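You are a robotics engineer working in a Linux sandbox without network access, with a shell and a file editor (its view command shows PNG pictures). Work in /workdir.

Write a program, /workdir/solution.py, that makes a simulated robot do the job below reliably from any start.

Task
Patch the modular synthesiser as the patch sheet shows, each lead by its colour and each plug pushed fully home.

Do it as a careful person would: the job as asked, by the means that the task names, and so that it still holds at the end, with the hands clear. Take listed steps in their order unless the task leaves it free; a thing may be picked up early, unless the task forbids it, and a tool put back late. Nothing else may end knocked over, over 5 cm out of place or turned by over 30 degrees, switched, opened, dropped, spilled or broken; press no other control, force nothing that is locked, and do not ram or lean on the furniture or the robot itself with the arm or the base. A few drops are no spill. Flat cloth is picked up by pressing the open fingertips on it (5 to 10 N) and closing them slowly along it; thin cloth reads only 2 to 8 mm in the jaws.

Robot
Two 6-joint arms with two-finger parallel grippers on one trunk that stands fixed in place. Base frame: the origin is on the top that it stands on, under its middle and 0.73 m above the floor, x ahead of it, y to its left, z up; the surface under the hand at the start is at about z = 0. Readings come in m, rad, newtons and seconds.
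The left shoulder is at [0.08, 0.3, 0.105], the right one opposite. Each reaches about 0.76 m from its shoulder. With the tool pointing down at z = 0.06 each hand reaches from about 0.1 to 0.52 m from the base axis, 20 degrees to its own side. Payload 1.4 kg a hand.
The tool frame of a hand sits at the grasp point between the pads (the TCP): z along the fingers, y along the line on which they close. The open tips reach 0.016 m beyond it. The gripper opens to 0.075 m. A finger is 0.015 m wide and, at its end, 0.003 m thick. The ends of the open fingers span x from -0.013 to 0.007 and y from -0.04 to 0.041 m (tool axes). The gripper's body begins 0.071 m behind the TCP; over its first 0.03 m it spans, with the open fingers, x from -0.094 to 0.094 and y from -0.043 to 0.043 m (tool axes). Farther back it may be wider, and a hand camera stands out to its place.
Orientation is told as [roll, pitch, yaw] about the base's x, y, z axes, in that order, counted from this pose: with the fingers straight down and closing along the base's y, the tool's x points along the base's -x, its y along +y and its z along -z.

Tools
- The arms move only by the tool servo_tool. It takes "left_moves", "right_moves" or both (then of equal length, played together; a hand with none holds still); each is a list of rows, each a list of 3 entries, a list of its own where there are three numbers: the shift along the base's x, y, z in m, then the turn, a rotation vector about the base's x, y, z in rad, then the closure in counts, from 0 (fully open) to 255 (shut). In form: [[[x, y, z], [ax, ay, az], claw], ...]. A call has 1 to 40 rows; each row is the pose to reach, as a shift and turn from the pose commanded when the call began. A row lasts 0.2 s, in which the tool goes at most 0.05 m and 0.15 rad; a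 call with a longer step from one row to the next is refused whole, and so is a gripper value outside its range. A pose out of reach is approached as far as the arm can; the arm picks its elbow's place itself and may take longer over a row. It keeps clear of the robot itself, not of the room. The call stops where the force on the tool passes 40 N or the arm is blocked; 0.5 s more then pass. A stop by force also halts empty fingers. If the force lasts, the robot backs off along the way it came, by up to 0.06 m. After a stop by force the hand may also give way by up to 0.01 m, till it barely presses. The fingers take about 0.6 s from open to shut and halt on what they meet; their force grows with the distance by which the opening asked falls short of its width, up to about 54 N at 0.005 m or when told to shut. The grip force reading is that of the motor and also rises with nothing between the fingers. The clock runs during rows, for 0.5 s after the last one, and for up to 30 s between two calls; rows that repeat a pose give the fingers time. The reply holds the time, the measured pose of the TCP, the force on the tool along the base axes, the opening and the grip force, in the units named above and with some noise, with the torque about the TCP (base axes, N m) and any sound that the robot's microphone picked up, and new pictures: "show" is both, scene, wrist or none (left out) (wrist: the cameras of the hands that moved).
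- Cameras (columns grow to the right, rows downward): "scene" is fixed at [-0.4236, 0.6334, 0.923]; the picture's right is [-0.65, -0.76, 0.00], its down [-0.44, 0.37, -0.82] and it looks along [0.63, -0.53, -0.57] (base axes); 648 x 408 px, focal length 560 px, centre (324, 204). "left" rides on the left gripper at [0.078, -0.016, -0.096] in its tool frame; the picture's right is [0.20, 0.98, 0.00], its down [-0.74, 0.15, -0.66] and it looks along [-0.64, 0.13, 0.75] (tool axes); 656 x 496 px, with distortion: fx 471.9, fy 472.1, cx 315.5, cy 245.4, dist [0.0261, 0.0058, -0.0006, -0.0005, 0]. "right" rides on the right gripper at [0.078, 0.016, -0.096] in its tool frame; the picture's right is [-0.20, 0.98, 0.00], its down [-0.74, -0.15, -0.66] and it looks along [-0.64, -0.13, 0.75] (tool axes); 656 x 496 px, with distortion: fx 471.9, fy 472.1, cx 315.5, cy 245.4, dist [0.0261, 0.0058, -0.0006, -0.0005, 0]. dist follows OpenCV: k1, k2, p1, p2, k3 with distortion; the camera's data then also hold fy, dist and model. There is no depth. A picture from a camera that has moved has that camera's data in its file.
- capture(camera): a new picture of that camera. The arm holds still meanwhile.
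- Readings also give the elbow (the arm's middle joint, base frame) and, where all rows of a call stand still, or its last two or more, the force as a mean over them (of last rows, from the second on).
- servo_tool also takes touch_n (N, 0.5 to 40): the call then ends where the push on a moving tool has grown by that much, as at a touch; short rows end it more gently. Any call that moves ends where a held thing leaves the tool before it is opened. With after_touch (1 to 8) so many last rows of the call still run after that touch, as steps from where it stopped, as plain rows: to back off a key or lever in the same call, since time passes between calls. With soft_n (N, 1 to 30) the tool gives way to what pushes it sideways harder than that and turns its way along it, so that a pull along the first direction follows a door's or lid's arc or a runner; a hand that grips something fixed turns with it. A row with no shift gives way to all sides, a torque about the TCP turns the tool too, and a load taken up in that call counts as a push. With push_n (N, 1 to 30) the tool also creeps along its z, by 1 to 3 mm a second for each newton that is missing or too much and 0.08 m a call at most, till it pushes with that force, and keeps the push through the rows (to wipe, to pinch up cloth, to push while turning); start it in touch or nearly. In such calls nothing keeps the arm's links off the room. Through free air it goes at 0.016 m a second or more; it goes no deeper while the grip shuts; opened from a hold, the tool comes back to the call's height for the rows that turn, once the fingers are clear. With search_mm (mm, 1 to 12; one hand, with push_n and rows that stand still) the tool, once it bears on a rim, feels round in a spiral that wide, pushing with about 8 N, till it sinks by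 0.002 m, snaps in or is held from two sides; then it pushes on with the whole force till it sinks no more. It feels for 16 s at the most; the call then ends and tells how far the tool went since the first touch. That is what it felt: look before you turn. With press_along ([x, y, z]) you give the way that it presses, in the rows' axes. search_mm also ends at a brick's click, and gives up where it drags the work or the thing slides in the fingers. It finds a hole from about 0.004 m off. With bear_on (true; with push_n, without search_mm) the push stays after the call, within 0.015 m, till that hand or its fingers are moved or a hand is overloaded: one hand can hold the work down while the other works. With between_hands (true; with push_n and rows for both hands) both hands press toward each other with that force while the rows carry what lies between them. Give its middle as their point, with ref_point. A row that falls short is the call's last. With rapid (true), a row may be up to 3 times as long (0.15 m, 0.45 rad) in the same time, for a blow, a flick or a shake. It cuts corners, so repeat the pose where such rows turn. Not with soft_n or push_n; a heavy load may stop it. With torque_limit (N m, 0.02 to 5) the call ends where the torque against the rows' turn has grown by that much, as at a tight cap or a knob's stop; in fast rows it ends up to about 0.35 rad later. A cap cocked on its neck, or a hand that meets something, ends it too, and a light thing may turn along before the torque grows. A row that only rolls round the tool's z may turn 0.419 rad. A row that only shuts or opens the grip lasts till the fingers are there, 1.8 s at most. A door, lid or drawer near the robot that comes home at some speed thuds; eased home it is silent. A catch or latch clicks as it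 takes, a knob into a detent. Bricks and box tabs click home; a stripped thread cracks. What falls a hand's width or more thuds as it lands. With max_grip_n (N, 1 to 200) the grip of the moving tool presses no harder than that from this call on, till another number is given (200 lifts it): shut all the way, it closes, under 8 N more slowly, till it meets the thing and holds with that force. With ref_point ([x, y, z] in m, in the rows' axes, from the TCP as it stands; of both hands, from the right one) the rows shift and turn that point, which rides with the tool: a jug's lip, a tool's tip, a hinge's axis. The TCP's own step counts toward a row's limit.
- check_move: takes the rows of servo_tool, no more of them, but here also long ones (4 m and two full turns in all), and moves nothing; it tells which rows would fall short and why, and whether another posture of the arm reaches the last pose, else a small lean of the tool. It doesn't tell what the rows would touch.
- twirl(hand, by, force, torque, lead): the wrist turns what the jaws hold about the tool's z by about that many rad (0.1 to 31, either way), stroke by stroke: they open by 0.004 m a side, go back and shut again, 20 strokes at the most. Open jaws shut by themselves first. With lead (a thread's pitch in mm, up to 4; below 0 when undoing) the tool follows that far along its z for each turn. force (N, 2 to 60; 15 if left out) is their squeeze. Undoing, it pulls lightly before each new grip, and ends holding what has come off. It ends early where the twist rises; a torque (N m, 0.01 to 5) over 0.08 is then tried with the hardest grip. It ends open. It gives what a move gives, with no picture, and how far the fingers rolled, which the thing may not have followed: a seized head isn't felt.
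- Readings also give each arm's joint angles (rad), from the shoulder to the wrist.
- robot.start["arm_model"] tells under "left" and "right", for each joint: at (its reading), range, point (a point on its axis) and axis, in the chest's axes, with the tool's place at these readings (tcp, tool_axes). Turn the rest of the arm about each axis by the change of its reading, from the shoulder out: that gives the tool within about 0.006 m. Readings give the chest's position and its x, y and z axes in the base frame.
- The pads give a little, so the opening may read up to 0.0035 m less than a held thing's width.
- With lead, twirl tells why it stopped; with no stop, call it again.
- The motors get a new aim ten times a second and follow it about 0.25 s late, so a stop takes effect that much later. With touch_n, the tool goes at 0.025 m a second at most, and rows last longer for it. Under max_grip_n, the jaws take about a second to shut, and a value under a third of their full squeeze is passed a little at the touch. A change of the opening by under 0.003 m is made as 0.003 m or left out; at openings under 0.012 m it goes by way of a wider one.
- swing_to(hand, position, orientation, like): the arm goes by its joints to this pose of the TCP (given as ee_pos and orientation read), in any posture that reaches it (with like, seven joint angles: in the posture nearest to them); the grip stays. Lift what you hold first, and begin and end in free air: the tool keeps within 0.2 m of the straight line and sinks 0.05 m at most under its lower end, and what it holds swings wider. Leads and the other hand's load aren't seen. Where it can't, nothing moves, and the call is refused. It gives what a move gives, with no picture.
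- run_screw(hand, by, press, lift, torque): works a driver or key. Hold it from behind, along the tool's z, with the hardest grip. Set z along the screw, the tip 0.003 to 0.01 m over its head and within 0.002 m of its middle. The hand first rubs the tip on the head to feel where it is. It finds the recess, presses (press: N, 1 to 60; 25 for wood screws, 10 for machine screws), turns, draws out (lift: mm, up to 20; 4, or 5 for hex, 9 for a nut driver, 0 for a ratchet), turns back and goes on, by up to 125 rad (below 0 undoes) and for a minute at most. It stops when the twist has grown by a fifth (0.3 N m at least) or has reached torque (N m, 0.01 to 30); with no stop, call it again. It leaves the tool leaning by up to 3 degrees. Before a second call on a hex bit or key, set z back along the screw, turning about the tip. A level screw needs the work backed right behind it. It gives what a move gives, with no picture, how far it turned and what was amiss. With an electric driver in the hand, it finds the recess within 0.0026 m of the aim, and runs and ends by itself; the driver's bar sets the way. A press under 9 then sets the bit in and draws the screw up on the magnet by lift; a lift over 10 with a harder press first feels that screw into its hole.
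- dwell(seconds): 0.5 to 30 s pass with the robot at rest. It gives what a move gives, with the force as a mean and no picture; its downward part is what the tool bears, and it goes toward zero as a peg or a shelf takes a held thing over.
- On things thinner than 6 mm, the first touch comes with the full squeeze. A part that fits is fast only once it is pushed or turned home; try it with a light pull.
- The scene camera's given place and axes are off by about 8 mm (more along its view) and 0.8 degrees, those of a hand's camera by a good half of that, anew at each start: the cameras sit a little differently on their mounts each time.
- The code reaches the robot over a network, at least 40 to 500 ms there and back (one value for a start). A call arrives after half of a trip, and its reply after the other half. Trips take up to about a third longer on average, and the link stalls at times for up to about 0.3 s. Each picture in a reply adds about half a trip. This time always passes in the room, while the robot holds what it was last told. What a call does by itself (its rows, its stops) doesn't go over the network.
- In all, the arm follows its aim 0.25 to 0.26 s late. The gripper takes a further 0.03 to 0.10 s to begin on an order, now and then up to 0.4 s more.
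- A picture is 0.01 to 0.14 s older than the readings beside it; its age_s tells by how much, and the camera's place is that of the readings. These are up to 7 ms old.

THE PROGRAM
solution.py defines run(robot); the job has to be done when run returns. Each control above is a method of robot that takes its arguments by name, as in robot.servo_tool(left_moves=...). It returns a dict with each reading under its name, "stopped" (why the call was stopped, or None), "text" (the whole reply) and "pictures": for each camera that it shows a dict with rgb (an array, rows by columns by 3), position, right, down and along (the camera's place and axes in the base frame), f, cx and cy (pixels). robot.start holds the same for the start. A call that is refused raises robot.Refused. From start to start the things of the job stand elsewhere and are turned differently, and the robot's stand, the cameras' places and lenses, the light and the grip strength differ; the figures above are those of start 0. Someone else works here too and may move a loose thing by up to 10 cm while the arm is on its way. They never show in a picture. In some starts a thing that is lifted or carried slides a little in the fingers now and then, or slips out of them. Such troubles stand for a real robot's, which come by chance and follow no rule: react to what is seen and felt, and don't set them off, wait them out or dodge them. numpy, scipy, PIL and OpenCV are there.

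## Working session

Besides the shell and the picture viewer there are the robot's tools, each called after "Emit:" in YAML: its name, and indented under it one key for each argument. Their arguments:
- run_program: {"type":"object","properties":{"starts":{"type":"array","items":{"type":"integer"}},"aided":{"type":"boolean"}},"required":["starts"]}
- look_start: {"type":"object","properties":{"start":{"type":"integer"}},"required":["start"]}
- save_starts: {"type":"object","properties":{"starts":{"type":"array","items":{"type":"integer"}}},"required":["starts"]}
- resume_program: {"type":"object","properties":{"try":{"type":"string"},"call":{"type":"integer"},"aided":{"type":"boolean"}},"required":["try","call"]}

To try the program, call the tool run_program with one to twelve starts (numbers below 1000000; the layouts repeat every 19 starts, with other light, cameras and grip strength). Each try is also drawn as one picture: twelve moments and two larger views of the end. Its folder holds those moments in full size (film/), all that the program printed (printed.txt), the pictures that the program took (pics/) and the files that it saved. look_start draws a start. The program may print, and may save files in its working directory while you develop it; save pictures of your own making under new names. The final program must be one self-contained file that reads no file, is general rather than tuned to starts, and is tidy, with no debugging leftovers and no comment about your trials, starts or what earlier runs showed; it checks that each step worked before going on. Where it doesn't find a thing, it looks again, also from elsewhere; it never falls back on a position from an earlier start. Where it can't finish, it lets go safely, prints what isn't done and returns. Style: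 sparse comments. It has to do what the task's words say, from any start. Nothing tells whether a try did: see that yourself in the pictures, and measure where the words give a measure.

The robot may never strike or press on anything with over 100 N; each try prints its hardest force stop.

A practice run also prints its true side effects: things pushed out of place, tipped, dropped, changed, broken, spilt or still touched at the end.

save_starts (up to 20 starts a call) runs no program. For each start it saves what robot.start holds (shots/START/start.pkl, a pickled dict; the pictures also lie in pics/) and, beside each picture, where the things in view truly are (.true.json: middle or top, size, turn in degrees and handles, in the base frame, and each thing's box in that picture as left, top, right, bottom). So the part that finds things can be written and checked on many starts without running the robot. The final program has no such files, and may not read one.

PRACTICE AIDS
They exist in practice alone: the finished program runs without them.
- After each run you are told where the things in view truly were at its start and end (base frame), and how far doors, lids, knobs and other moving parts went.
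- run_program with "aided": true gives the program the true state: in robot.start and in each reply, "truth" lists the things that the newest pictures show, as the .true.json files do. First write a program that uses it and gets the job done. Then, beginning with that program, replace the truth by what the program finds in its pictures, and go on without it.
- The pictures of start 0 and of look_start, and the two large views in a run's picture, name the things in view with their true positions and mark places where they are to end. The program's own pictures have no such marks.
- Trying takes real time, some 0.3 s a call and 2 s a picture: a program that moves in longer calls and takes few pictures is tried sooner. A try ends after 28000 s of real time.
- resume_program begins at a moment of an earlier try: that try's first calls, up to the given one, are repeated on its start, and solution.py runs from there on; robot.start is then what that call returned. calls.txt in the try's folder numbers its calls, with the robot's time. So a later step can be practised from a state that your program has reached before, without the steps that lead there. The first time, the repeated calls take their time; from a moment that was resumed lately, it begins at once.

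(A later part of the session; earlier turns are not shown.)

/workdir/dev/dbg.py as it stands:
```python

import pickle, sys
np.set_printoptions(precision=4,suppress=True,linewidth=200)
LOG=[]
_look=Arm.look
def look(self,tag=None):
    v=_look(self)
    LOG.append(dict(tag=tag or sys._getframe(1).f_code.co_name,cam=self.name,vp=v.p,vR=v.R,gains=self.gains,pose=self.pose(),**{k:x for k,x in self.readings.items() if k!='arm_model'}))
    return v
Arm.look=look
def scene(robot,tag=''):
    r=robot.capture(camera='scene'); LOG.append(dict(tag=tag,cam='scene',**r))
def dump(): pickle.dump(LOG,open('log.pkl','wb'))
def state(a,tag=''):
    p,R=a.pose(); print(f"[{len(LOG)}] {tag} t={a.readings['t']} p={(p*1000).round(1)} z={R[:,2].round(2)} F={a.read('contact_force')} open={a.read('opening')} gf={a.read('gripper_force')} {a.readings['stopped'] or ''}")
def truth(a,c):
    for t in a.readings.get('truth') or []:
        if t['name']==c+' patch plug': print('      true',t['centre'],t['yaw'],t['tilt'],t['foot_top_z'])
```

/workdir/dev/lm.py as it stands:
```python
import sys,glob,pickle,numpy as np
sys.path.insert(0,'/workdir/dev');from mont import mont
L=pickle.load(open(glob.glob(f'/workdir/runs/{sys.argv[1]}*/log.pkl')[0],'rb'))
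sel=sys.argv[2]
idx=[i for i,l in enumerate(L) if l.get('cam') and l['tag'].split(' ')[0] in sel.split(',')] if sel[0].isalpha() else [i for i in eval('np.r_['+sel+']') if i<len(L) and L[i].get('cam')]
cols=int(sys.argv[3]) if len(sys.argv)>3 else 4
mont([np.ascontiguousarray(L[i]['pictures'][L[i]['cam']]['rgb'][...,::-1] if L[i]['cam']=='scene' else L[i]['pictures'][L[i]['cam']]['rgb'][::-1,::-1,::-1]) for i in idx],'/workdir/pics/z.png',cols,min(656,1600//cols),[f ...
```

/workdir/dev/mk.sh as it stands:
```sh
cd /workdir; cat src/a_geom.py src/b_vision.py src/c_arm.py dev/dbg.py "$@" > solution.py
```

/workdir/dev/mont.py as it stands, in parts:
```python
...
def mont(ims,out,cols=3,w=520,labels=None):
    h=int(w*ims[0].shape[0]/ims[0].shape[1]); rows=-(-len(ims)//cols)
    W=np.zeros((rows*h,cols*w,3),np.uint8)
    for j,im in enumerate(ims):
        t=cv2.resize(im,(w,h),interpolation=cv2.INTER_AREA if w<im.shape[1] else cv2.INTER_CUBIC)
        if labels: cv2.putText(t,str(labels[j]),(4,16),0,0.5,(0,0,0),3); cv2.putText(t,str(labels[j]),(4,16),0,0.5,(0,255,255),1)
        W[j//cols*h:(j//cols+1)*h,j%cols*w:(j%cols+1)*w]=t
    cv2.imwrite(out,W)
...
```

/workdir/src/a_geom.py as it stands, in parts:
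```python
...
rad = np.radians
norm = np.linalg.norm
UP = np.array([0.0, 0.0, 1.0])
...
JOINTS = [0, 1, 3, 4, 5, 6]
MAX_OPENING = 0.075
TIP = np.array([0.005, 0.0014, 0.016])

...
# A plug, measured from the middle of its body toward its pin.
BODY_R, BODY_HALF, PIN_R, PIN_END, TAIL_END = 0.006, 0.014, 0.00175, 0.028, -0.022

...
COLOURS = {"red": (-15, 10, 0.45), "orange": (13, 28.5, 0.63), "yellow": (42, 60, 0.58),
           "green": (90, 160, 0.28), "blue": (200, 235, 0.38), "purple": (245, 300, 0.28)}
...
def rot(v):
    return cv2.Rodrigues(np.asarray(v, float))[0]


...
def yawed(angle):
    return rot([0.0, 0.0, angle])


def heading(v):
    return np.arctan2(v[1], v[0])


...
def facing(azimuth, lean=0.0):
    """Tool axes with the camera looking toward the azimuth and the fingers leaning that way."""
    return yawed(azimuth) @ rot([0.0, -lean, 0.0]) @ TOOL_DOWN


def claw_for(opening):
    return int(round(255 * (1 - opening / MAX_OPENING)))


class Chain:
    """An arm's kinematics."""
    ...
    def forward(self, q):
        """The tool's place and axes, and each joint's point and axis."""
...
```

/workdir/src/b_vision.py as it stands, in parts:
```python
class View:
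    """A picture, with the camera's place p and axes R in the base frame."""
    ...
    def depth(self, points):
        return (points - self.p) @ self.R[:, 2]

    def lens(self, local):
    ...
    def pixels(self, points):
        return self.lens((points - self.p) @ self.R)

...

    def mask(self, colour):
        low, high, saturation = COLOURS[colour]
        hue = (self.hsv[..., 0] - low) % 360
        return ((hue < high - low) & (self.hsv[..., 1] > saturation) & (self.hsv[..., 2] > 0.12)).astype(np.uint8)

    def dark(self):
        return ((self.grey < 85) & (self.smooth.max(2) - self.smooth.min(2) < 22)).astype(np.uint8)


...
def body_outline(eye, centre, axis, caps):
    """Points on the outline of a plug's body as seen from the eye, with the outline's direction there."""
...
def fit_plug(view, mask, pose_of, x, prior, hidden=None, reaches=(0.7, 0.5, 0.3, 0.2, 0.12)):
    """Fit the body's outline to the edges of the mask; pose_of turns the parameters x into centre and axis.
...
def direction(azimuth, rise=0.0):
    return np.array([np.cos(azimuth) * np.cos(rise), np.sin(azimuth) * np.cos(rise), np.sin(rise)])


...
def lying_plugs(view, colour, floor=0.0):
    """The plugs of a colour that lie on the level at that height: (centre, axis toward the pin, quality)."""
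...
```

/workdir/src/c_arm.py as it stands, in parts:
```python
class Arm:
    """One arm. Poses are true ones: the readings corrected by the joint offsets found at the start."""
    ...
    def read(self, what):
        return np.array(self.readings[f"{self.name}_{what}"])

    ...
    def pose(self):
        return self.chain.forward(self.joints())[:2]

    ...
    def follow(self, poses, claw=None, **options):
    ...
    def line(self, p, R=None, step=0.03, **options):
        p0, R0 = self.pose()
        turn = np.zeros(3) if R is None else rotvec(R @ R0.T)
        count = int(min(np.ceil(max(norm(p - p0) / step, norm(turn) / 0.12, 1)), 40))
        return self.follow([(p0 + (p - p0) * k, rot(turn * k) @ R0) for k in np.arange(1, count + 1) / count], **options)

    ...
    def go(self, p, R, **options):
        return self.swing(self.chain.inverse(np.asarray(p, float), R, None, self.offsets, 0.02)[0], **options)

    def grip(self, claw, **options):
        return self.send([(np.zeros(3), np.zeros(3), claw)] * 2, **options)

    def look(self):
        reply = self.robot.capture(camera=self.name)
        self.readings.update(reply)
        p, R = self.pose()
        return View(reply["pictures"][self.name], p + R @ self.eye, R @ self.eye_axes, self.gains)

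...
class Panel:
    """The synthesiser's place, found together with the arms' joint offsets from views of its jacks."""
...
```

View /workdir/pics/z.png

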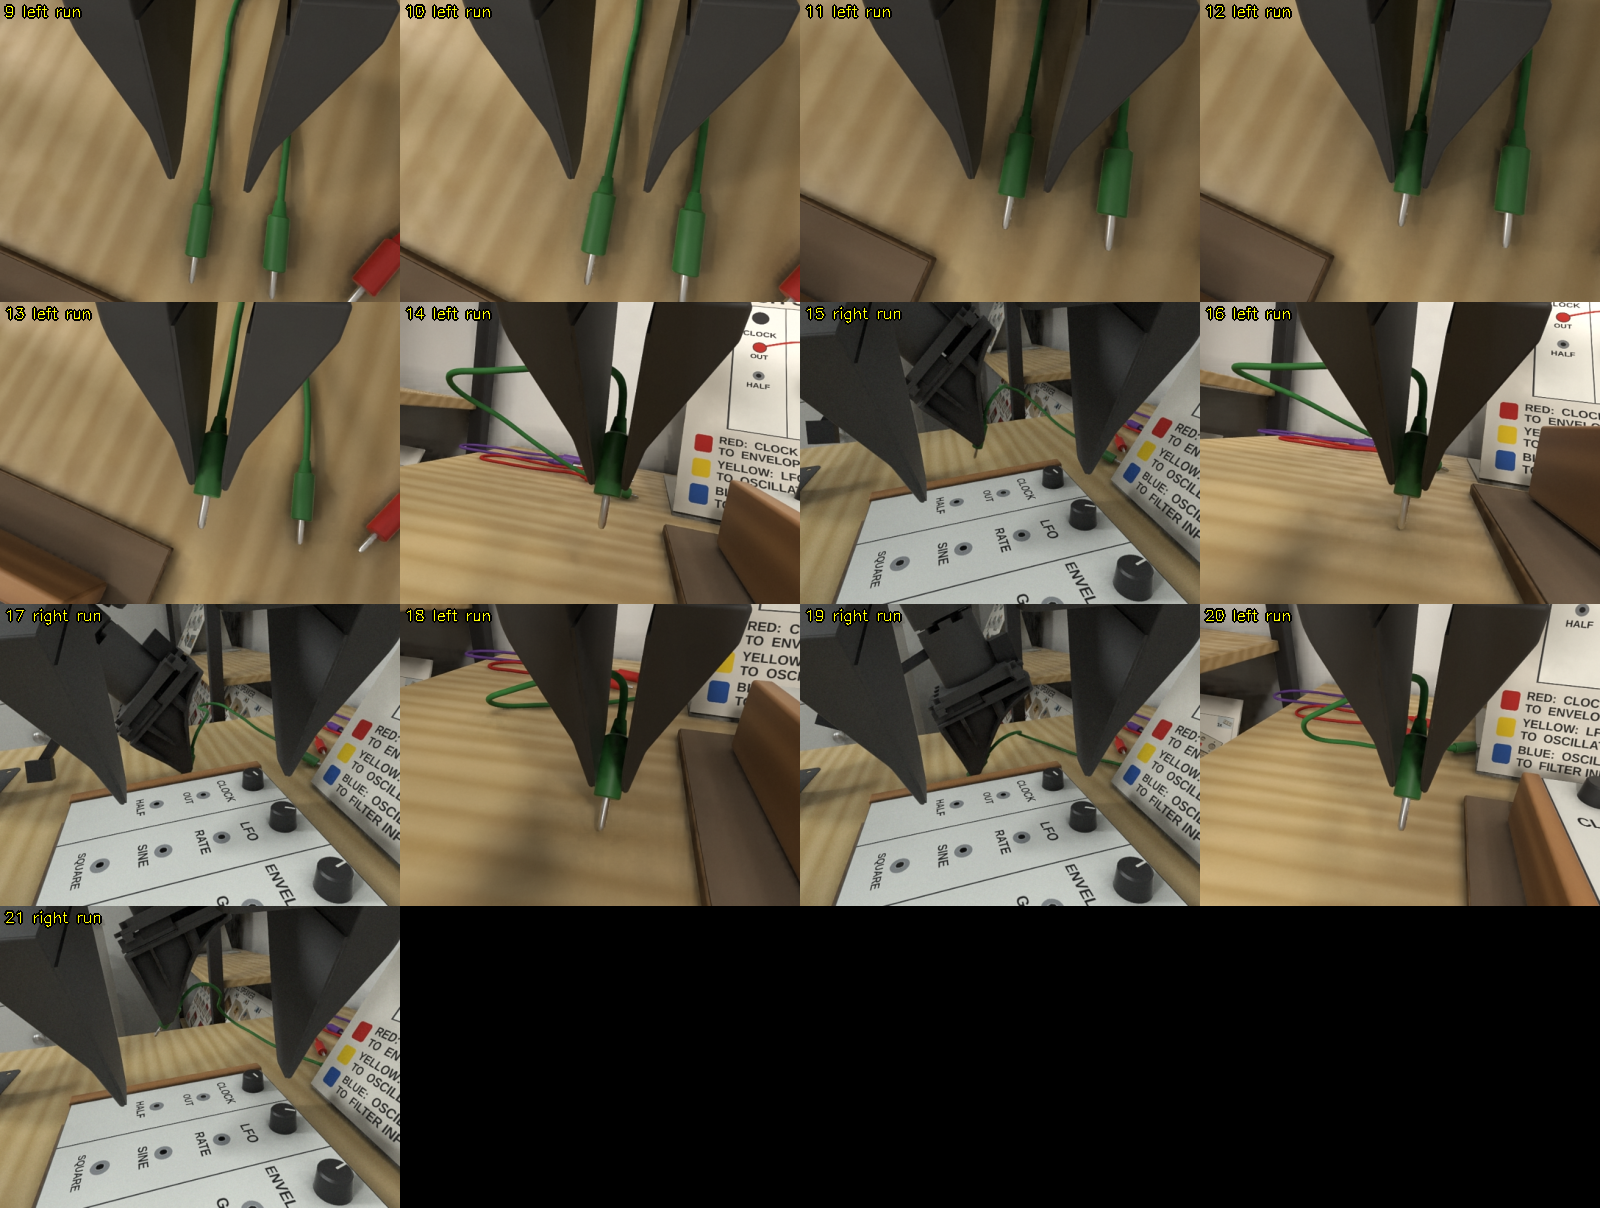

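```bash
cd /workdir; cat > dev/e4.py <<'EOF'
def quick(robot):
    rd=dict(robot.start); arms=[Arm(robot,n,rd) for n in('left','right')]; panel=Panel(arms)
    arms[0].offsets=rad([0.3,-0.16,0.86,2.05,1.47,-0.85]);arms[1].offsets=rad([0.2,0.7,0.39,2.62,1.89,-2.96])
    arms[0].eye=np.array([0.0738,-0.0138,-0.0861]);arms[1].eye=np.array([0.0787,0.0156,-0.0939])
    panel.p=np.array([0.3062,0.0278,0.05]);panel.R=yawed(rad(2))
    return arms,panel
def gripR(axis,al):
    z=axis*np.cos(al)-UP*np.sin(al); x=axis*np.sin(al)+UP*np.cos(al)
    return np.c_[x,np.cross(z,x),z]
GP=np.array([-0.001,0,0.010])
EOF
cat > dev/e5.py <<'EOF'
def run(robot):
  try:
    (a,b),panel=quick(robot)
    for h in(a,b):
        h.go((0.24,0.3*h.side,0.08),facing(0))
        for cl in(0,110,214,255): h.grip(cl);h.grip(cl);h.look('tips')
    c=np.array([0.4139,0.2851,0.006]);ax=np.array([0.2455,-0.9694,0]);R=gripR(ax,rad(62));c=c-0.004*ax
    a.go(c-R@GP+0.05*UP,R,claw=claw_for(0.03))
    a.line(c-R@GP+0.015*UP,R); a.line(c-R@GP-0.006*UP,R,step=0.004,touch_n=6); state(a,'down')
    a.grip(255,max_grip_n=7); state(a,'grip')
    a.line(a.pose()[0]+0.06*UP); state(a,'lift'); a.look(); truth(a,'green')
    tip=np.array([0.3,0.27,0]); az=rad(0); f=direction(az)
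    def at(lean,beta,dz):
        R=facing(az,lean); return tip+0.031*(f*np.sin(beta)+UP*np.cos(beta))-R@GP+dz*UP,R
    a.go(*at(rad(42),rad(20),0.03))
    a.line(*at(rad(42),rad(20),-0.008),step=0.004,touch_n=5); state(a,'touch')
    p,R=a.pose(); tip=tip+p-at(rad(42),rad(20),0)[0]; print('tip',tip)
    a.follow([at(rad(42),rad(20),-0.004)]+[at(rad(42-22*k),rad(20-20*k),-0.006) for k in np.linspace(0.1,1,10)]); state(a,'pivot'); a.look(); truth(a,'green')
    a.line(a.pose()[0]+0.05*UP); state(a,'lift'); a.look(); truth(a,'green')
    R=facing(rad(70),rad(10)); a.go((0.31,0.25,0.055),R); state(a,'wall'); a.look(); truth(a,'green')
    for y in(0.225,0.215,0.205):
        a.line(np.array([0.31-(0.25-y)*0.36,y,0.058]),R,step=0.004); state(a,'wall'); a.look(); truth(a,'green')
    a.line(np.array([0.31,0.26,0.08])); a.grip(255,max_grip_n=200)
    b.go((0.25,-0.05,0.2),facing(rad(60),rad(45)))
    for z in(0.12,0.2,0.3):
        a.go((0.3,0.27,z),facing(0,rad(30))); state(a,'hang'); a.look(); truth(a,'green'); b.look(); scene(robot)
  finally: dump()
EOF
sh dev/mk.sh dev/e4.py dev/e5.py
```

```text
(no output)
```

Emit:
run_program:
  starts: [9]
  aided: true

```text
start 9: the program ran to its end; ended at 75 s after 61 calls; force stops 0; side effects: synth green lead a is still touched; picture: runs/006_start9/film.png
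truly, at the start (base frame, m): red patch lead middle [0.552, 0.393, 0.003]; red patch plug middle [0.518, 0.302, 0.006], turned 159.0 degrees; red patch plug middle [0.557, 0.287, 0.006], turned 159.0 degrees; yellow patch lead middle [0.597, -0.347, 0.003]; yellow patch plug middle [0.603, -0.245, 0.006], turned 165.0 degrees; yellow patch plug middle [0.644, -0.256, 0.006], turned 165.0 degrees; blue patch lead middle [0.524, -0.392, 0.003]; blue patch plug middle [0.502, -0.292, 0.006], turned -179.0 degrees; blue patch plug middle [0.544, -0.292, 0.006], turned -179.0 degrees; green patch lead middle [0.424, 0.384, 0.003]; green patch plug middle [0.429, 0.282, 0.006], turned -166.0 degrees; green patch plug middle [0.469, 0.292, 0.006], turned -166.0 degrees; orange patch lead middle [0.418, -0.353, 0.003]; orange patch plug middle [0.426, -0.251, 0.006], turned 164.0 degrees; orange patch plug middle [0.466, -0.262, 0.006], turned 164.0 degrees; purple patch lead middle [0.6, 0.46, 0.003]
truly, at the end (base frame, m): red patch lead middle [0.552, 0.393, 0.003]; red patch plug middle [0.518, 0.302, 0.006], turned 159.0 degrees; red patch plug middle [0.557, 0.287, 0.006], turned 159.0 degrees; green patch lead middle [0.364, 0.299, 0.203]; green patch plug middle [0.314, 0.269, 0.288], turned 92.0 degrees; green patch plug middle [0.371, 0.287, 0.031], turned -75.0 degrees; orange patch lead middle [0.418, -0.353, 0.003]; orange patch plug middle [0.426, -0.251, 0.006], turned 164.0 degrees; orange patch plug middle [0.466, -0.262, 0.006], turned 164.0 degrees; purple patch lead middle [0.6, 0.46, 0.003]; purple patch plug middle [0.578, 0.36, 0.006], turned 179.0 degrees; purple patch plug middle [0.62, 0.36, 0.006], turned 179.0 degrees; modular synthesiser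 middle [0.312, 0.029, 0.037], turned -88.0 degrees; brown work board middle [0.312, 0.029, 0.004], turned -88.0 degrees; patch sheet middle [0.554, 0.012, 0.133], turned -90.0 degrees
 0.13 -0.47 -0.87] F=[-1.9 -0.1  4. ] open=0.0114 gf=10.4 
[8] lift t=37.5 p=[409.8 291.5  62.1] z=[ 0.1  -0.48 -0.87] F=[ 0.3  0.4 -2.1] open=0.0114 gf=10.0 
      true [0.425, 0.281, 0.05] -165.0 90 [0.044, 0.057]
      true [0.471, 0.292, 0.006] -165.0 90 [-0.001, 0.014]
[9] touch t=45.3 p=[304.3 269.4  36.8] z=[ 0.68 -0.01 -0.73] F=[ 0.1  1.7 -1. ] open=0.0114 gf=10.1 stopped in row 11 (left hand): the force on the tool changed by as much as was asked; the commanded pose now lies on the row's line, as far along as the tool got
tip [0.3012 0.2694 0.001 ]
[9] pivot t=48.3 p=[294.1 271.2  33.7] z=[ 0.34  0.01 -0.94] F=[-4.8  1.3 -1.8] open=0.0114 gf=10.2 
      true [0.308, 0.269, 0.02] 93.0 42 [-0.003, 0.043]
      true [0.493, 0.256, 0.006] -143.0 90 [-0.002, 0.014]
[10] lift t=49.9 p=[292.5 271.4  80.2] z=[ 0.32  0.01 -0.95] F=[ 0.3 -0.7 -3.6] open=0.0114 gf=10.9 
      true [0.305, 0.27, 0.066] 93.0 43 [0.043, 0.089]
      true [0.496, 0.254, 0.006] -137.0 89 [-0.003, 0.015]
[11] wall t=53.1 p=[312.1 249.4  59.3] z=[ 0.07  0.17 -0.98] F=[-2.7  1.  -0.4] open=0.0114 gf=9.6 
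      true [0.324, 0.248, 0.046] 162.0 51 [0.025, 0.066]
      true [0.491, 0.254, 0.006] -136.0 90 [-0.002, 0.014]
[12] wall t=55.7 p=[306.2 224.   59.2] z=[ 0.07  0.17 -0.98] F=[2.  0.5 0.6] open=0.0114 gf=10.6 
      true [0.318, 0.223, 0.045] 162.0 51 [0.025, 0.066]
      true [0.486, 0.256, 0.006] -130.0 90 [-0.002, 0.014]
[13] wall t=57.8 p=[296.5 217.1  56.8] z=[ 0.05  0.17 -0.98] F=[ 2.2  0.9 -0.9] open=0.0114 gf=10.5 
      true [0.309, 0.217, 0.043] 162.0 52 [0.022, 0.063]
      true [0.484, 0.257, 0.006] -127.0 90 [-0.002, 0.014]
[14] wall t=59.8 p=[294.9 214.3  56.7] z=[ 0.06  0.21 -0.98] F=[1.8 4.4 0.1] open=0.0114 gf=10.2 
      true [0.307, 0.216, 0.043] 163.0 49 [0.021, 0.064]
      true [0.483, 0.257, 0.006] -125.0 90 [-0.002, 0.014]
[15] hang t=68.7 p=[300.2 270.2 123.4] z=[ 0.49 -0.   -0.87] F=[ 4.1 -1.7  3.6] open=0.0106 gf=47.7 
      true [0.315, 0.268, 0.11] 93.0 33 [0.085, 0.134]
      true [0.481, 0.26, 0.009] -121.0 72 [-0.007, 0.025]
[18] hang t=71.2 p=[297.6 268.8 197.2] z=[ 0.5  -0.01 -0.86] F=[-3.5  1.3 -4.5] open=0.0106 gf=46.9 
      true [0.312, 0.269, 0.183] 93.0 32 [0.159, 0.208]
      true [0.482, 0.255, 0.018] -102.0 47 [-0.006, 0.041]
[21] hang t=73.8 p=[301.2 269.5 301.6] z=[ 0.5  -0.01 -0.86] F=[-2.6  0.1 -6.3] open=0.0106 gf=47.1 
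      true [0.314, 0.269, 0.288] 92.0 32 [0.263, 0.312]
      true [0.339, 0.298, 0.033] -78.0 13 [0.007, 0.059]
```

```bash
cd /workdir; head -c 1200 runs/006*/printed.txt; python3 dev/lm.py 006 8:30
```

```text
[8] down t=33.9 p=[413.3 293.4  16.6] z=[ 0.13 -0.47 -0.87] F=[-2.1  0.2  4. ] open=0.03 gf=0.0 
[8] grip t=36.3 p=[414.3 293.   16.6] z=[ 0.13 -0.47 -0.87] F=[-1.9 -0.1  4. ] open=0.0114 gf=10.4 
[8] lift t=37.5 p=[409.8 291.5  62.1] z=[ 0.1  -0.48 -0.87] F=[ 0.3  0.4 -2.1] open=0.0114 gf=10.0 
      true [0.425, 0.281, 0.05] -165.0 90 [0.044, 0.057]
      true [0.471, 0.292, 0.006] -165.0 90 [-0.001, 0.014]
[9] touch t=45.3 p=[304.3 269.4  36.8] z=[ 0.68 -0.01 -0.73] F=[ 0.1  1.7 -1. ] open=0.0114 gf=10.1 stopped in row 11 (left hand): the force on the tool changed by as much as was asked; the commanded pose now lies on the row's line, as far along as the tool got
tip [0.3012 0.2694 0.001 ]
[9] pivot t=48.3 p=[294.1 271.2  33.7] z=[ 0.34  0.01 -0.94] F=[-4.8  1.3 -1.8] open=0.0114 gf=10.2 
      true [0.308, 0.269, 0.02] 93.0 42 [-0.003, 0.043]
      true [0.493, 0.256, 0.006] -143.0 90 [-0.002, 0.014]
[10] lift t=49.9 p=[292.5 271.4  80.2] z=[ 0.32  0.01 -0.95] F=[ 0.3 -0.7 -3.6] open=0.0114 gf=10.9 
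      true [0.305, 0.27, 0.066] 93.0 43 [0.043, 0.089]
      true [0.496, 0.254, 0.006] -137.0 89 [-0.003, 0.015]
[11] wall t=53.1 p=[312.1 249.4  59.3] z=[ 0.07  0.17 -0.98] F=[-2.
```

View /workdir/pics/z.png

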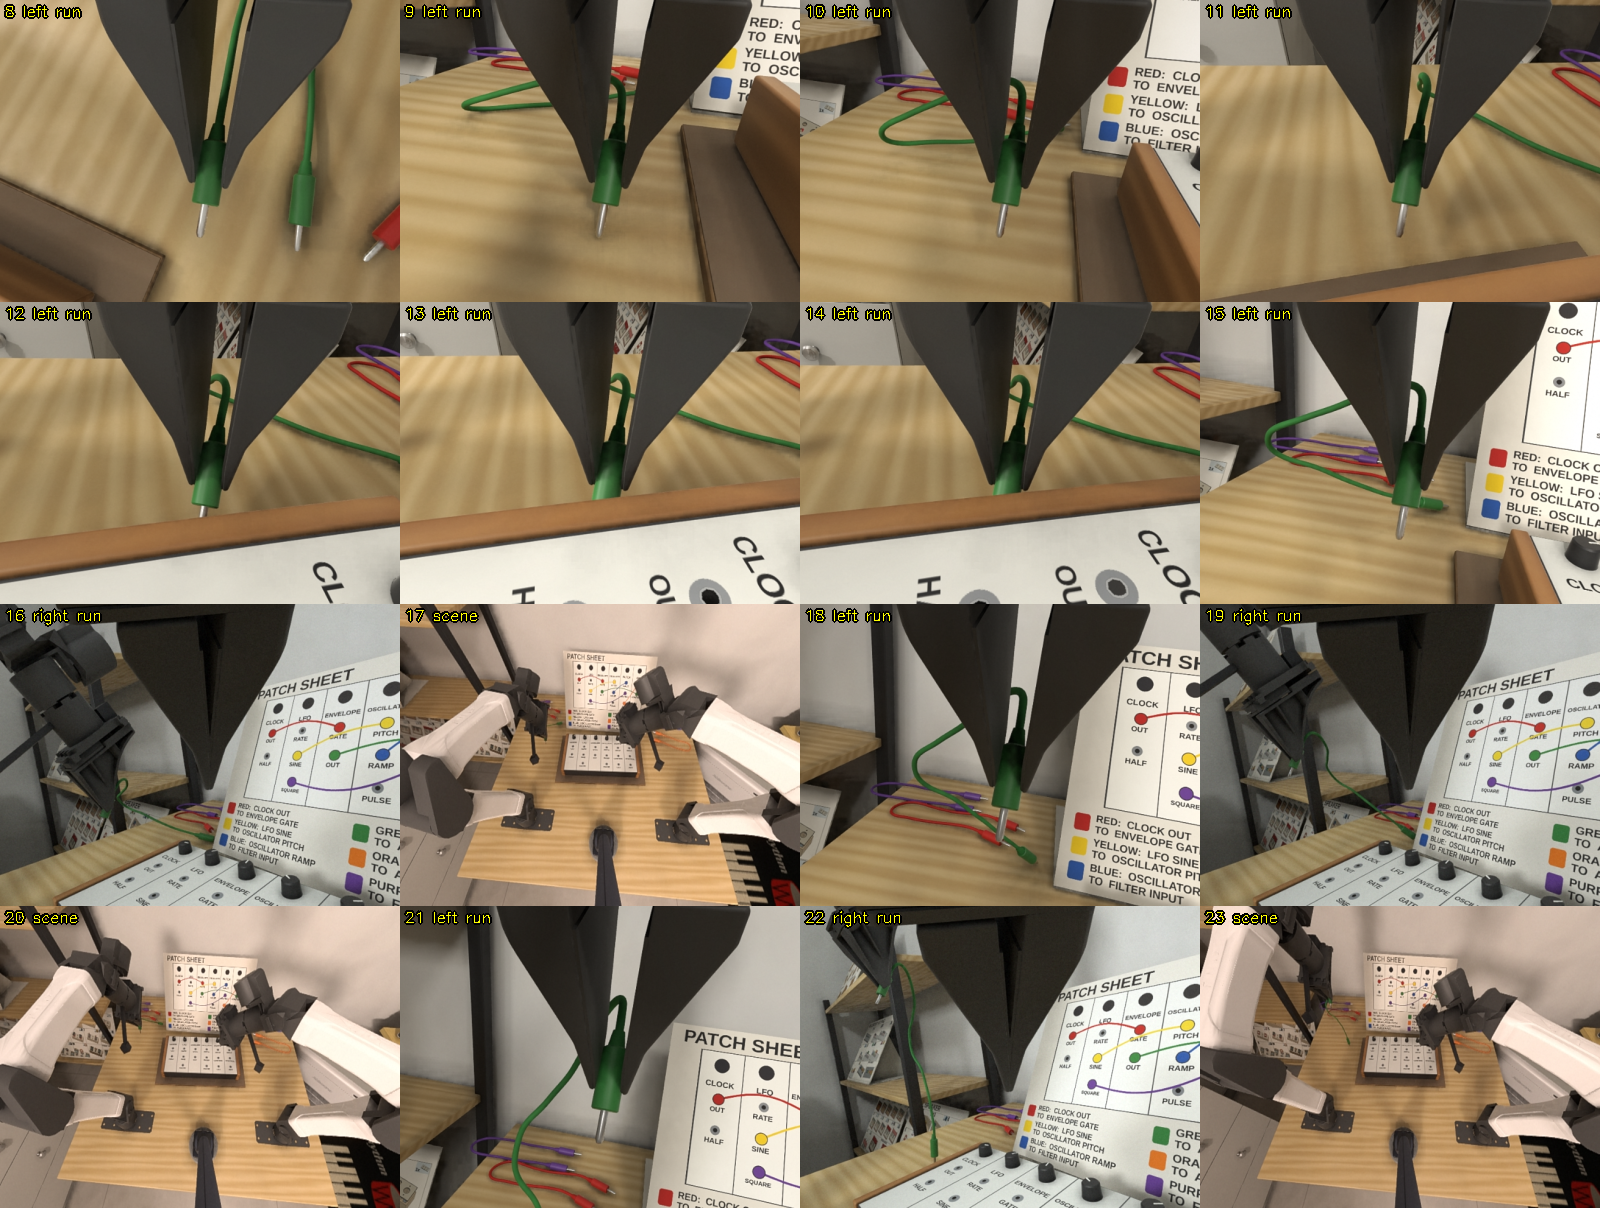

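```bash
cd /workdir; cat > dev/e5.py <<'EOF'
def run(robot):
  import os
  print(os.path.exists('/workdir/shots/9/start.pkl'))
  try:
    (a,b),panel=quick(robot)
    c=np.array([0.4139,0.2851,0.006]);ax=np.array([0.2455,-0.9694,0]);R=gripR(ax,rad(62));c=c-0.004*ax
    a.go(c-R@GP+0.05*UP,R,claw=claw_for(0.03))
    a.line(c-R@GP+0.015*UP,R); a.line(c-R@GP-0.006*UP,R,step=0.004,touch_n=6)
    a.grip(255,max_grip_n=3); state(a,'grip'); a.grip(255); state(a,'grip')
    a.line(a.pose()[0]+0.06*UP)
    R=facing(rad(70),rad(10)); a.go((0.31,0.25,0.055),R); state(a,'wall'); a.look(); truth(a,'green')
    p0=a.pose()[0]
    for d in(0.035,0.01,0.01,0.01,0.01):
        a.line(a.pose()[0]-d*direction(rad(70)),step=0.004); state(a,'wall'); a.look(); truth(a,'green')
    a.line(np.array([0.31,0.26,0.06]),R); state(a,'back'); a.look(); truth(a,'green')
    for n in(200,20,5,2,1,200):
        a.grip(255,max_grip_n=n); a.grip(255); state(a,f'grip {n}')
    a.look(); truth(a,'green')
  finally: dump()
EOF
sed -i "s/if t\['name'\]==c+' patch plug':/if t['name']==c+' patch plug' and (both or norm(np.array(t['centre'])-a.pose()[0])<0.05):/; s/def truth(a,c):/def truth(a,c,both=False):/" dev/dbg.py
sh dev/mk.sh dev/e4.py dev/e5.py
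```

```text
(no output)
```

Emit:
run_program:
  starts: [9]
  aided: true

```text
start 9: the program ran to its end; ended at 44 s after 33 calls; force stops 0; side effects: synth green lead a is still touched; picture: runs/007_start9/film.png
truly, at the start (base frame, m): red patch lead middle [0.552, 0.393, 0.003]; red patch plug middle [0.518, 0.302, 0.006], turned 159.0 degrees; red patch plug middle [0.557, 0.287, 0.006], turned 159.0 degrees; yellow patch lead middle [0.597, -0.347, 0.003]; yellow patch plug middle [0.603, -0.245, 0.006], turned 165.0 degrees; yellow patch plug middle [0.644, -0.256, 0.006], turned 165.0 degrees; blue patch lead middle [0.524, -0.392, 0.003]; blue patch plug middle [0.502, -0.292, 0.006], turned -179.0 degrees; blue patch plug middle [0.544, -0.292, 0.006], turned -179.0 degrees; green patch lead middle [0.424, 0.384, 0.003]; green patch plug middle [0.429, 0.282, 0.006], turned -166.0 degrees; green patch plug middle [0.469, 0.292, 0.006], turned -166.0 degrees; orange patch lead middle [0.418, -0.353, 0.003]; orange patch plug middle [0.426, -0.251, 0.006], turned 164.0 degrees; orange patch plug middle [0.466, -0.262, 0.006], turned 164.0 degrees; purple patch lead middle [0.6, 0.46, 0.003]
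truly, at the end (base frame, m): red patch lead middle [0.552, 0.393, 0.003]; red patch plug middle [0.518, 0.302, 0.006], turned 159.0 degrees; red patch plug middle [0.557, 0.287, 0.006], turned 159.0 degrees; yellow patch lead middle [0.597, -0.347, 0.003]; yellow patch plug middle [0.603, -0.245, 0.006], turned 165.0 degrees; yellow patch plug middle [0.644, -0.256, 0.006], turned 165.0 degrees; blue patch lead middle [0.524, -0.392, 0.003]; blue patch plug middle [0.502, -0.292, 0.006], turned -179.0 degrees; blue patch plug middle [0.544, -0.292, 0.006], turned -179.0 degrees; green patch lead middle [0.362, 0.333, 0.039]; green patch plug middle [0.317, 0.238, 0.046], turned 169.0 degrees; green patch plug middle [0.474, 0.283, 0.006], turned -124.0 degrees; orange patch lead middle [0.418, -0.353, 0.003]; orange patch plug middle [0.426, -0.251, 0.006], turned 164.0 degrees; orange patch plug middle [0.466, -0.262, 0.006], turned 164.0 degrees; purple patch lead middle [0.6, 0.46, 0.003]
True
[0] grip t=10.2 p=[412.7 291.8  16.6] z=[ 0.13 -0.47 -0.87] F=[-1.9  0.5  5.5] open=0.0114 gf=7.1 
[0] grip t=11.4 p=[412.6 291.8  16.7] z=[ 0.13 -0.47 -0.87] F=[-2.6  0.1  4.7] open=0.0114 gf=6.9 
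[0] wall t=15.3 p=[311.9 251.6  58.8] z=[ 0.06  0.16 -0.98] F=[3.7 0.  0.4] open=0.0118 gf=5.5 
      true [0.324, 0.25, 0.045] 160.0 53 [0.025, 0.065]
[1] wall t=18.3 p=[301.2 218.4  59.2] z=[ 0.07  0.16 -0.98] F=[ 3.  -0.1 -0.2] open=0.0118 gf=5.5 
      true [0.314, 0.217, 0.046] 160.0 53 [0.026, 0.065]
[2] wall t=20.2 p=[299.  215.9  59. ] z=[ 0.08  0.19 -0.98] F=[1.9 2.1 0.1] open=0.0118 gf=4.9 
      true [0.312, 0.217, 0.046] 160.0 51 [0.025, 0.066]
[3] wall t=22.1 p=[296.5 213.4  58.9] z=[ 0.08  0.22 -0.97] F=[3.5 3.5 0.9] open=0.0118 gf=6.1 
      true [0.31, 0.216, 0.045] 160.0 48 [0.024, 0.067]
[4] wall t=23.8 p=[291.  205.1  58.6] z=[ 0.08  0.23 -0.97] F=[2.2 4.4 1.4] open=0.0118 gf=5.7 
      true [0.305, 0.21, 0.044] 163.0 29 [0.019, 0.068]
[5] wall t=25.6 p=[290.9 203.8  58.8] z=[ 0.09  0.26 -0.96] F=[1.6 7.1 0.5] open=0.0118 gf=5.9 
      true [0.305, 0.21, 0.044] 164.0 27 [0.019, 0.069]
[6] back t=27.2 p=[302.1 239.8  60.6] z=[ 0.03  0.08 -1.  ] F=[-4.3  0.2 -1.7] open=0.0114 gf=5.4 
      true [0.314, 0.239, 0.045] 169.0 41 [0.022, 0.069]
[7] grip 200 t=30.0 p=[302.8 240.   60.7] z=[ 0.03  0.08 -1.  ] F=[-2.2 -0.4 -0.8] open=0.0106 gf=52.5 
[7] grip 20 t=32.5 p=[303.6 239.6  61. ] z=[ 0.04  0.08 -1.  ] F=[ 0.4 -0.5  0.3] open=0.011 gf=22.4 
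[7] grip 5 t=34.9 p=[303.6 239.2  61.1] z=[ 0.04  0.07 -1.  ] F=[-1.2 -0.2 -0.8] open=0.0114 gf=7.6 
[7] grip 2 t=37.2 p=[303.8 238.7  60.8] z=[ 0.04  0.07 -1.  ] F=[-2.9  0.6 -1.4] open=0.0118 gf=5.4 
[7] grip 1 t=40.7 p=[304.2 238.7  61.1] z=[ 0.03  0.07 -1.  ] F=[-2.7  0.8 -0.9] open=0.0118 gf=5.3 
[7] grip 200 t=43.1 p=[303.9 238.9  61.3] z=[ 0.03  0.07 -1.  ] F=[-2.4 -0.1 -0.6] open=0.0106 gf=51.9 
      true [0.317, 0.238, 0.046] 169.0 41 [0.022, 0.069]
```

```bash
cd /workdir; cat > dev/ld.py <<'EOF'
import glob as _g
for _f in sorted(_g.glob('/workdir/src/*.py')): exec(compile(open(_f).read(),_f,'exec'))
import pickle,sys,time,glob;sys.path.insert(0,'/workdir/dev');from mont import mont
np.set_printoptions(precision=4,suppress=True,linewidth=200)
def load(r): return pickle.load(open(glob.glob(f'/workdir/runs/{r}*/log.pkl')[0],'rb'))
def vw(l): return View(l['pictures'][l['cam']],l['vp'],l['vR'],l['gains'])
def draw_plug(im,v,ce,ax,k=1,o=(0,0),col=(255,255,0)):
    a=(v.p-ce)@ax
    for u in v.pixels(np.r_[body_outline(v.p,ce,ax,(a>BODY_HALF,a<-BODY_HALF))[0],[ce+PIN_END*ax]]): cv2.circle(im,tuple(np.round((u-o+.5)*k-.5).astype(int)),1,col,-1)
EOF
cat > dev/t7.py <<'EOF'
exec(open('dev/ld.py').read())
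L=load('006')
for h in('left','right'):
    O=[]
    for l in L:
        if l['tag']=='tips' and l['cam']==h:
            v=vw(l);w=l[h+'_opening'];d=v.dark();d[:150]=0
            n,lab=cv2.connectedComponents(cv2.morphologyEx(d[:235],cv2.MORPH_OPEN,np.ones((3,3),np.uint8)));U=[]
            for k in set(lab[-1])-{0}:
                f=lab==k;ws=f.sum(1);top=np.argmax(ws>0)
                if 150<top<228 and 7<ws[top+4]<20: U.append([np.nonzero(f[top+1:top+5])[1].mean(),top+.5-min(ws[top]/7,1)])
            U=np.array(sorted(U));print(h,w,U.round(1).tolist())
            if len(U)==2:O.append((w,U))
            p,R=l['pose'];ER=R.T@v.R
    def res(x):
        return np.r_[np.concatenate([(v.lens((np.array([[0.005,s*(w/2+x[6]),0.016] for s in(-1,1)])-x[:3])@ER@rot(x[3:6]))-U).ravel()/0.3 for w,U in O]),x[3:6]/0.005]
    s=least_squares(res,[0.078,0,-0.096,0,0,0,0.0014]);print(s.x,s.fun.round(1))
# plug size from multi-view triangulation using the table plane
L=load('004_start9');import itertools
for l in L:
    if l['tag'] not in('leads','plug'):continue
    h=l['cam'];pic=l['pictures'][h];k=Chain(L[-1]['model'][h],np.array([0,0,.105]));q=np.array(l[h+'_joint angles'])[JOINTS]
    off={'left':rad([1.3,0,.5,2.5,1.7,-.5]),'right':rad([.4,.5,.1,3.7,1.6,-1.7])}
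    p,R=k.forward(q)[:2];p2,R2=k.forward(q+off[h])[:2];Rc=np.c_[pic['right'],pic['down'],pic['along']]
    v=View(pic,p2+R2@R.T@(pic['position']-p),R2@R.T@Rc,[1,1,1])
    for c in COLOURS:
        BODY_HALF=0.0135;P=lying_plugs(v,c)
        if len(P)!=2: continue
        out=[]
        for ce,ax,g in P:
            def pose(y):
                global BODY_HALF
                BODY_HALF=y[4];return y[:3],direction(y[3])
            x,good=fit_plug(v,v.mask(c),pose,[*ce,heading(ax),0.0135],lambda y:[0]);out.append((x,good.mean()))
        print(h,l['tag'],c,'len',[round(o[0][4]*2000,1) for o in out],'q',[round(o[1],2) for o in out],'sep %.1f'%(norm((out[0][0]-out[1][0])[:2])*1000),'z',[round(o[0][2]*1000,1) for o in out],'d %.2f'%v.depth(out[0][0][:3]))
EOF
python3 dev/t7.py | sed 's/np.float64//g'
```

```text
left 0.0749 [[160.0, 165.8], [453.9, 216.9]]
left 0.0429 [[224.8, 176.9], [397.6, 206.9]]
left 0.0122 [[284.7, 187.8], [342.0, 197.5]]
left 0.0 [[313.6, 191.8]]
[ 0.074  -0.0141 -0.086   0.      0.0024 -0.0028  0.0015] [ 0.2 -0.1  0.3 -0.4  0.1  0.7  0.   0.6 -0.3 -0.8 -0.4 -0.   0.   0.5 -0.6]
right 0.0749 [[182.6, 213.8], [454.9, 167.6]]
right 0.0429 [[234.6, 205.1], [395.5, 177.8]]
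right 0.0122 [[286.7, 196.5], [339.6, 187.1]]
right 0.0 [[313.0, 191.1]]
[ 0.079   0.0163 -0.094  -0.0009 -0.0037 -0.0024  0.0015] [-1.1  0.4 -0.1 -0.2  0.8 -0.1 -1.1  0.1  0.1 -0.7  1.4  0.6 -0.2 -0.7 -0.5]
left leads red len [(28.5), (22.6)] q [(0.88), (0.58)] sep 46.6 z [(0.8), (-1.7)] d 0.32
left leads green len [(26.3), (26.8)] q [(0.79), (0.83)] sep 42.9 z [(15.1), (12.6)] d 0.24
left leads purple len [(28.3), (29.3)] q [(0.81), (0.85)] sep 55.2 z [(4.0), (-5.8)] d 0.36
left leads red len [(28.1), (28.7)] q [(0.85), (0.83)] sep 45.8 z [(8.7), (5.0)] d 0.23
left leads purple len [(27.8), (28.9)] q [(0.85), (0.85)] sep 50.8 z [(9.8), (2.5)] d 0.28
left plug green len [(26.9), (26.0)] q [(0.75), (0.73)] sep 42.6 z [(8.1), (12.6)] d 0.17
left plug purple len [(25.8), (25.3)] q [(0.73), (0.75)] sep 42.0 z [(13.9), (13.5)] d 0.19
left plug purple len [(26.2), (26.2)] q [(0.79), (0.75)] sep 42.4 z [(13.9), (13.7)] d 0.17
left plug purple len [(26.3), (25.5)] q [(0.77), (0.81)] sep 42.6 z [(14.9), (18.2)] d 0.16
right leads orange len [(26.7), (27.2)] q [(0.83), (0.83)] sep 43.3 z [(9.0), (4.2)] d 0.25
right leads yellow len [(28.2), (27.7)] q [(0.81), (0.81)] sep 42.8 z [(-3.6), (-4.9)] d 0.37
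right leads blue len [(27.9), (28.9)] q [(0.83), (0.88)] sep 50.6 z [(-1.7), (-12.0)] d 0.31
right leads yellow len [(22.9), (27.4)] q [(0.73), (0.83)] sep 44.2 z [(3.0), (0.4)] d 0.30
right leads blue len [(27.7), (28.1)] q [(0.85), (0.85)] sep 45.1 z [(3.9), (-1.3)] d 0.23
right plug orange len [(26.5), (26.7)] q [(0.77), (0.73)] sep 41.6 z [(8.6), (6.9)] d 0.17
right plug blue len [(27.5), (26.8)] q [(0.48), (0.75)] sep 44.1 z [(-1.4), (2.0)] d 0.19
right plug orange len [(17.3), (26.2)] q [(0.65), (0.81)] sep 41.6 z [(8.4), (7.2)] d 0.16
right plug blue len [(25.8), (25.0)] q [(0.79), (0.75)] sep 42.2 z [(2.2), (5.8)] d 0.18
```

```bash
cd /workdir; sed -i 's/TIP = np.array(\[0.005, 0.0014, 0.016\])/TIP = np.array([0.005, 0.0015, 0.016])/; s/0.006, 0.014, 0.00175, 0.028, -0.022/0.006, 0.013, 0.00175, 0.028, -0.022/' src/a_geom.py
cat >> src/b_vision.py <<'EOF'


def in_hand(x):
    """A held plug's centre and axis in the tool's frame, from its place, its slant and its skew."""
    return x[:3], np.array([np.sin(x[3]) * np.cos(x[4]), np.sin(x[4]), np.cos(x[3]) * np.cos(x[4])])


def held_plug(view, colour, tool, guess, spread):
    p, R = tool

    def pose_of(x):
        centre, axis = in_hand(x)
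        return p + R @ centre, R @ axis

    mask = view.mask(colour, dimmest=0.04)
    return fit_plug(view, mask, pose_of, guess, lambda x: (x - guess) / spread, reaches=(0.6, 0.4, 0.2, 0.1, 0.08))
EOF
python3 - <<'EOF'
s=open('src/b_vision.py').read()
s=s.replace("def mask(self, colour):","def mask(self, colour, dimmest=0.12):").replace("(self.hsv[..., 2] > 0.12)","(self.hsv[..., 2] > dimmest)")
open('src/b_vision.py','w').write(s)
EOF
cat > dev/t8.py <<'EOF'
exec(open('dev/ld.py').read())
ims=[]
for r,I in(('005',(12,13,14,18,20)),('006',(8,9,11,15,21)),('007',(0,6))):
  L=load(r)
  for i in I:
    l=L[i];v=vw(l);p,R=l['pose']
    x,g=held_plug(v,'green',l['pose'],np.array([0,0,0.011,rad(55),0]),np.array([0.004,0.0005,0.003,0.2,0.01]))
    print(r,i,(x[:3]*1000).round(1),np.degrees(x[3:]).round(1),g.sum(1))
    o=np.array([255,90]);im=cv2.resize(v.rgb[o[1]:o[1]+200,o[0]:o[0]+110,::-1],None,fx=3,fy=3,interpolation=cv2.INTER_CUBIC).clip(0,255);im=(255*(im/255)**0.6).astype(np.uint8)
    c,a=in_hand(x);draw_plug(im,v,p+R@c,R@a,3,o,(255,0,255));ims.append(im)
mont(ims,'pics/z.png',6,266)
EOF
python3 dev/t8.py
```

```text
005 12 [-2.7  1.2  9.9] [51.  -0.3] [ 2 11 11  4]
005 13 [-2.3  0.9  9.7] [53.5 -0.3] [ 3  4 11  5]
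005 14 [-2.8  1.2 10.1] [51.9 -0.3] [ 4 11 11  4]
005 18 [-1.9  0.8 10.2] [61.2 -0.1] [2 3 9 3]
005 20 [-2.8 -0.2 10.7] [60.4  0.3] [10  0 12  6]
006 8 [ 1.8 -0.4 11.5] [56.4  0. ] [11  0 12  4]
006 9 [ 1.   0.  12.9] [58.   0.3] [ 9  4 12  4]
006 11 [ 2.   0.4 10.9] [54.8 -0.2] [ 4  5 12  3]
006 15 [ 1.9 -0.5 11.6] [59.3  0.3] [11  1 11  2]
006 21 [ 1.6 -0.1 12. ] [56.3  0.1] [10  3 12  2]
007 0 [ 1.7  0.4 10.9] [57.8 -0.3] [ 3  6 10  4]
007 6 [ 0.3  0.5 11.9] [31.5 -0.5] [ 6  8 10  2]
```

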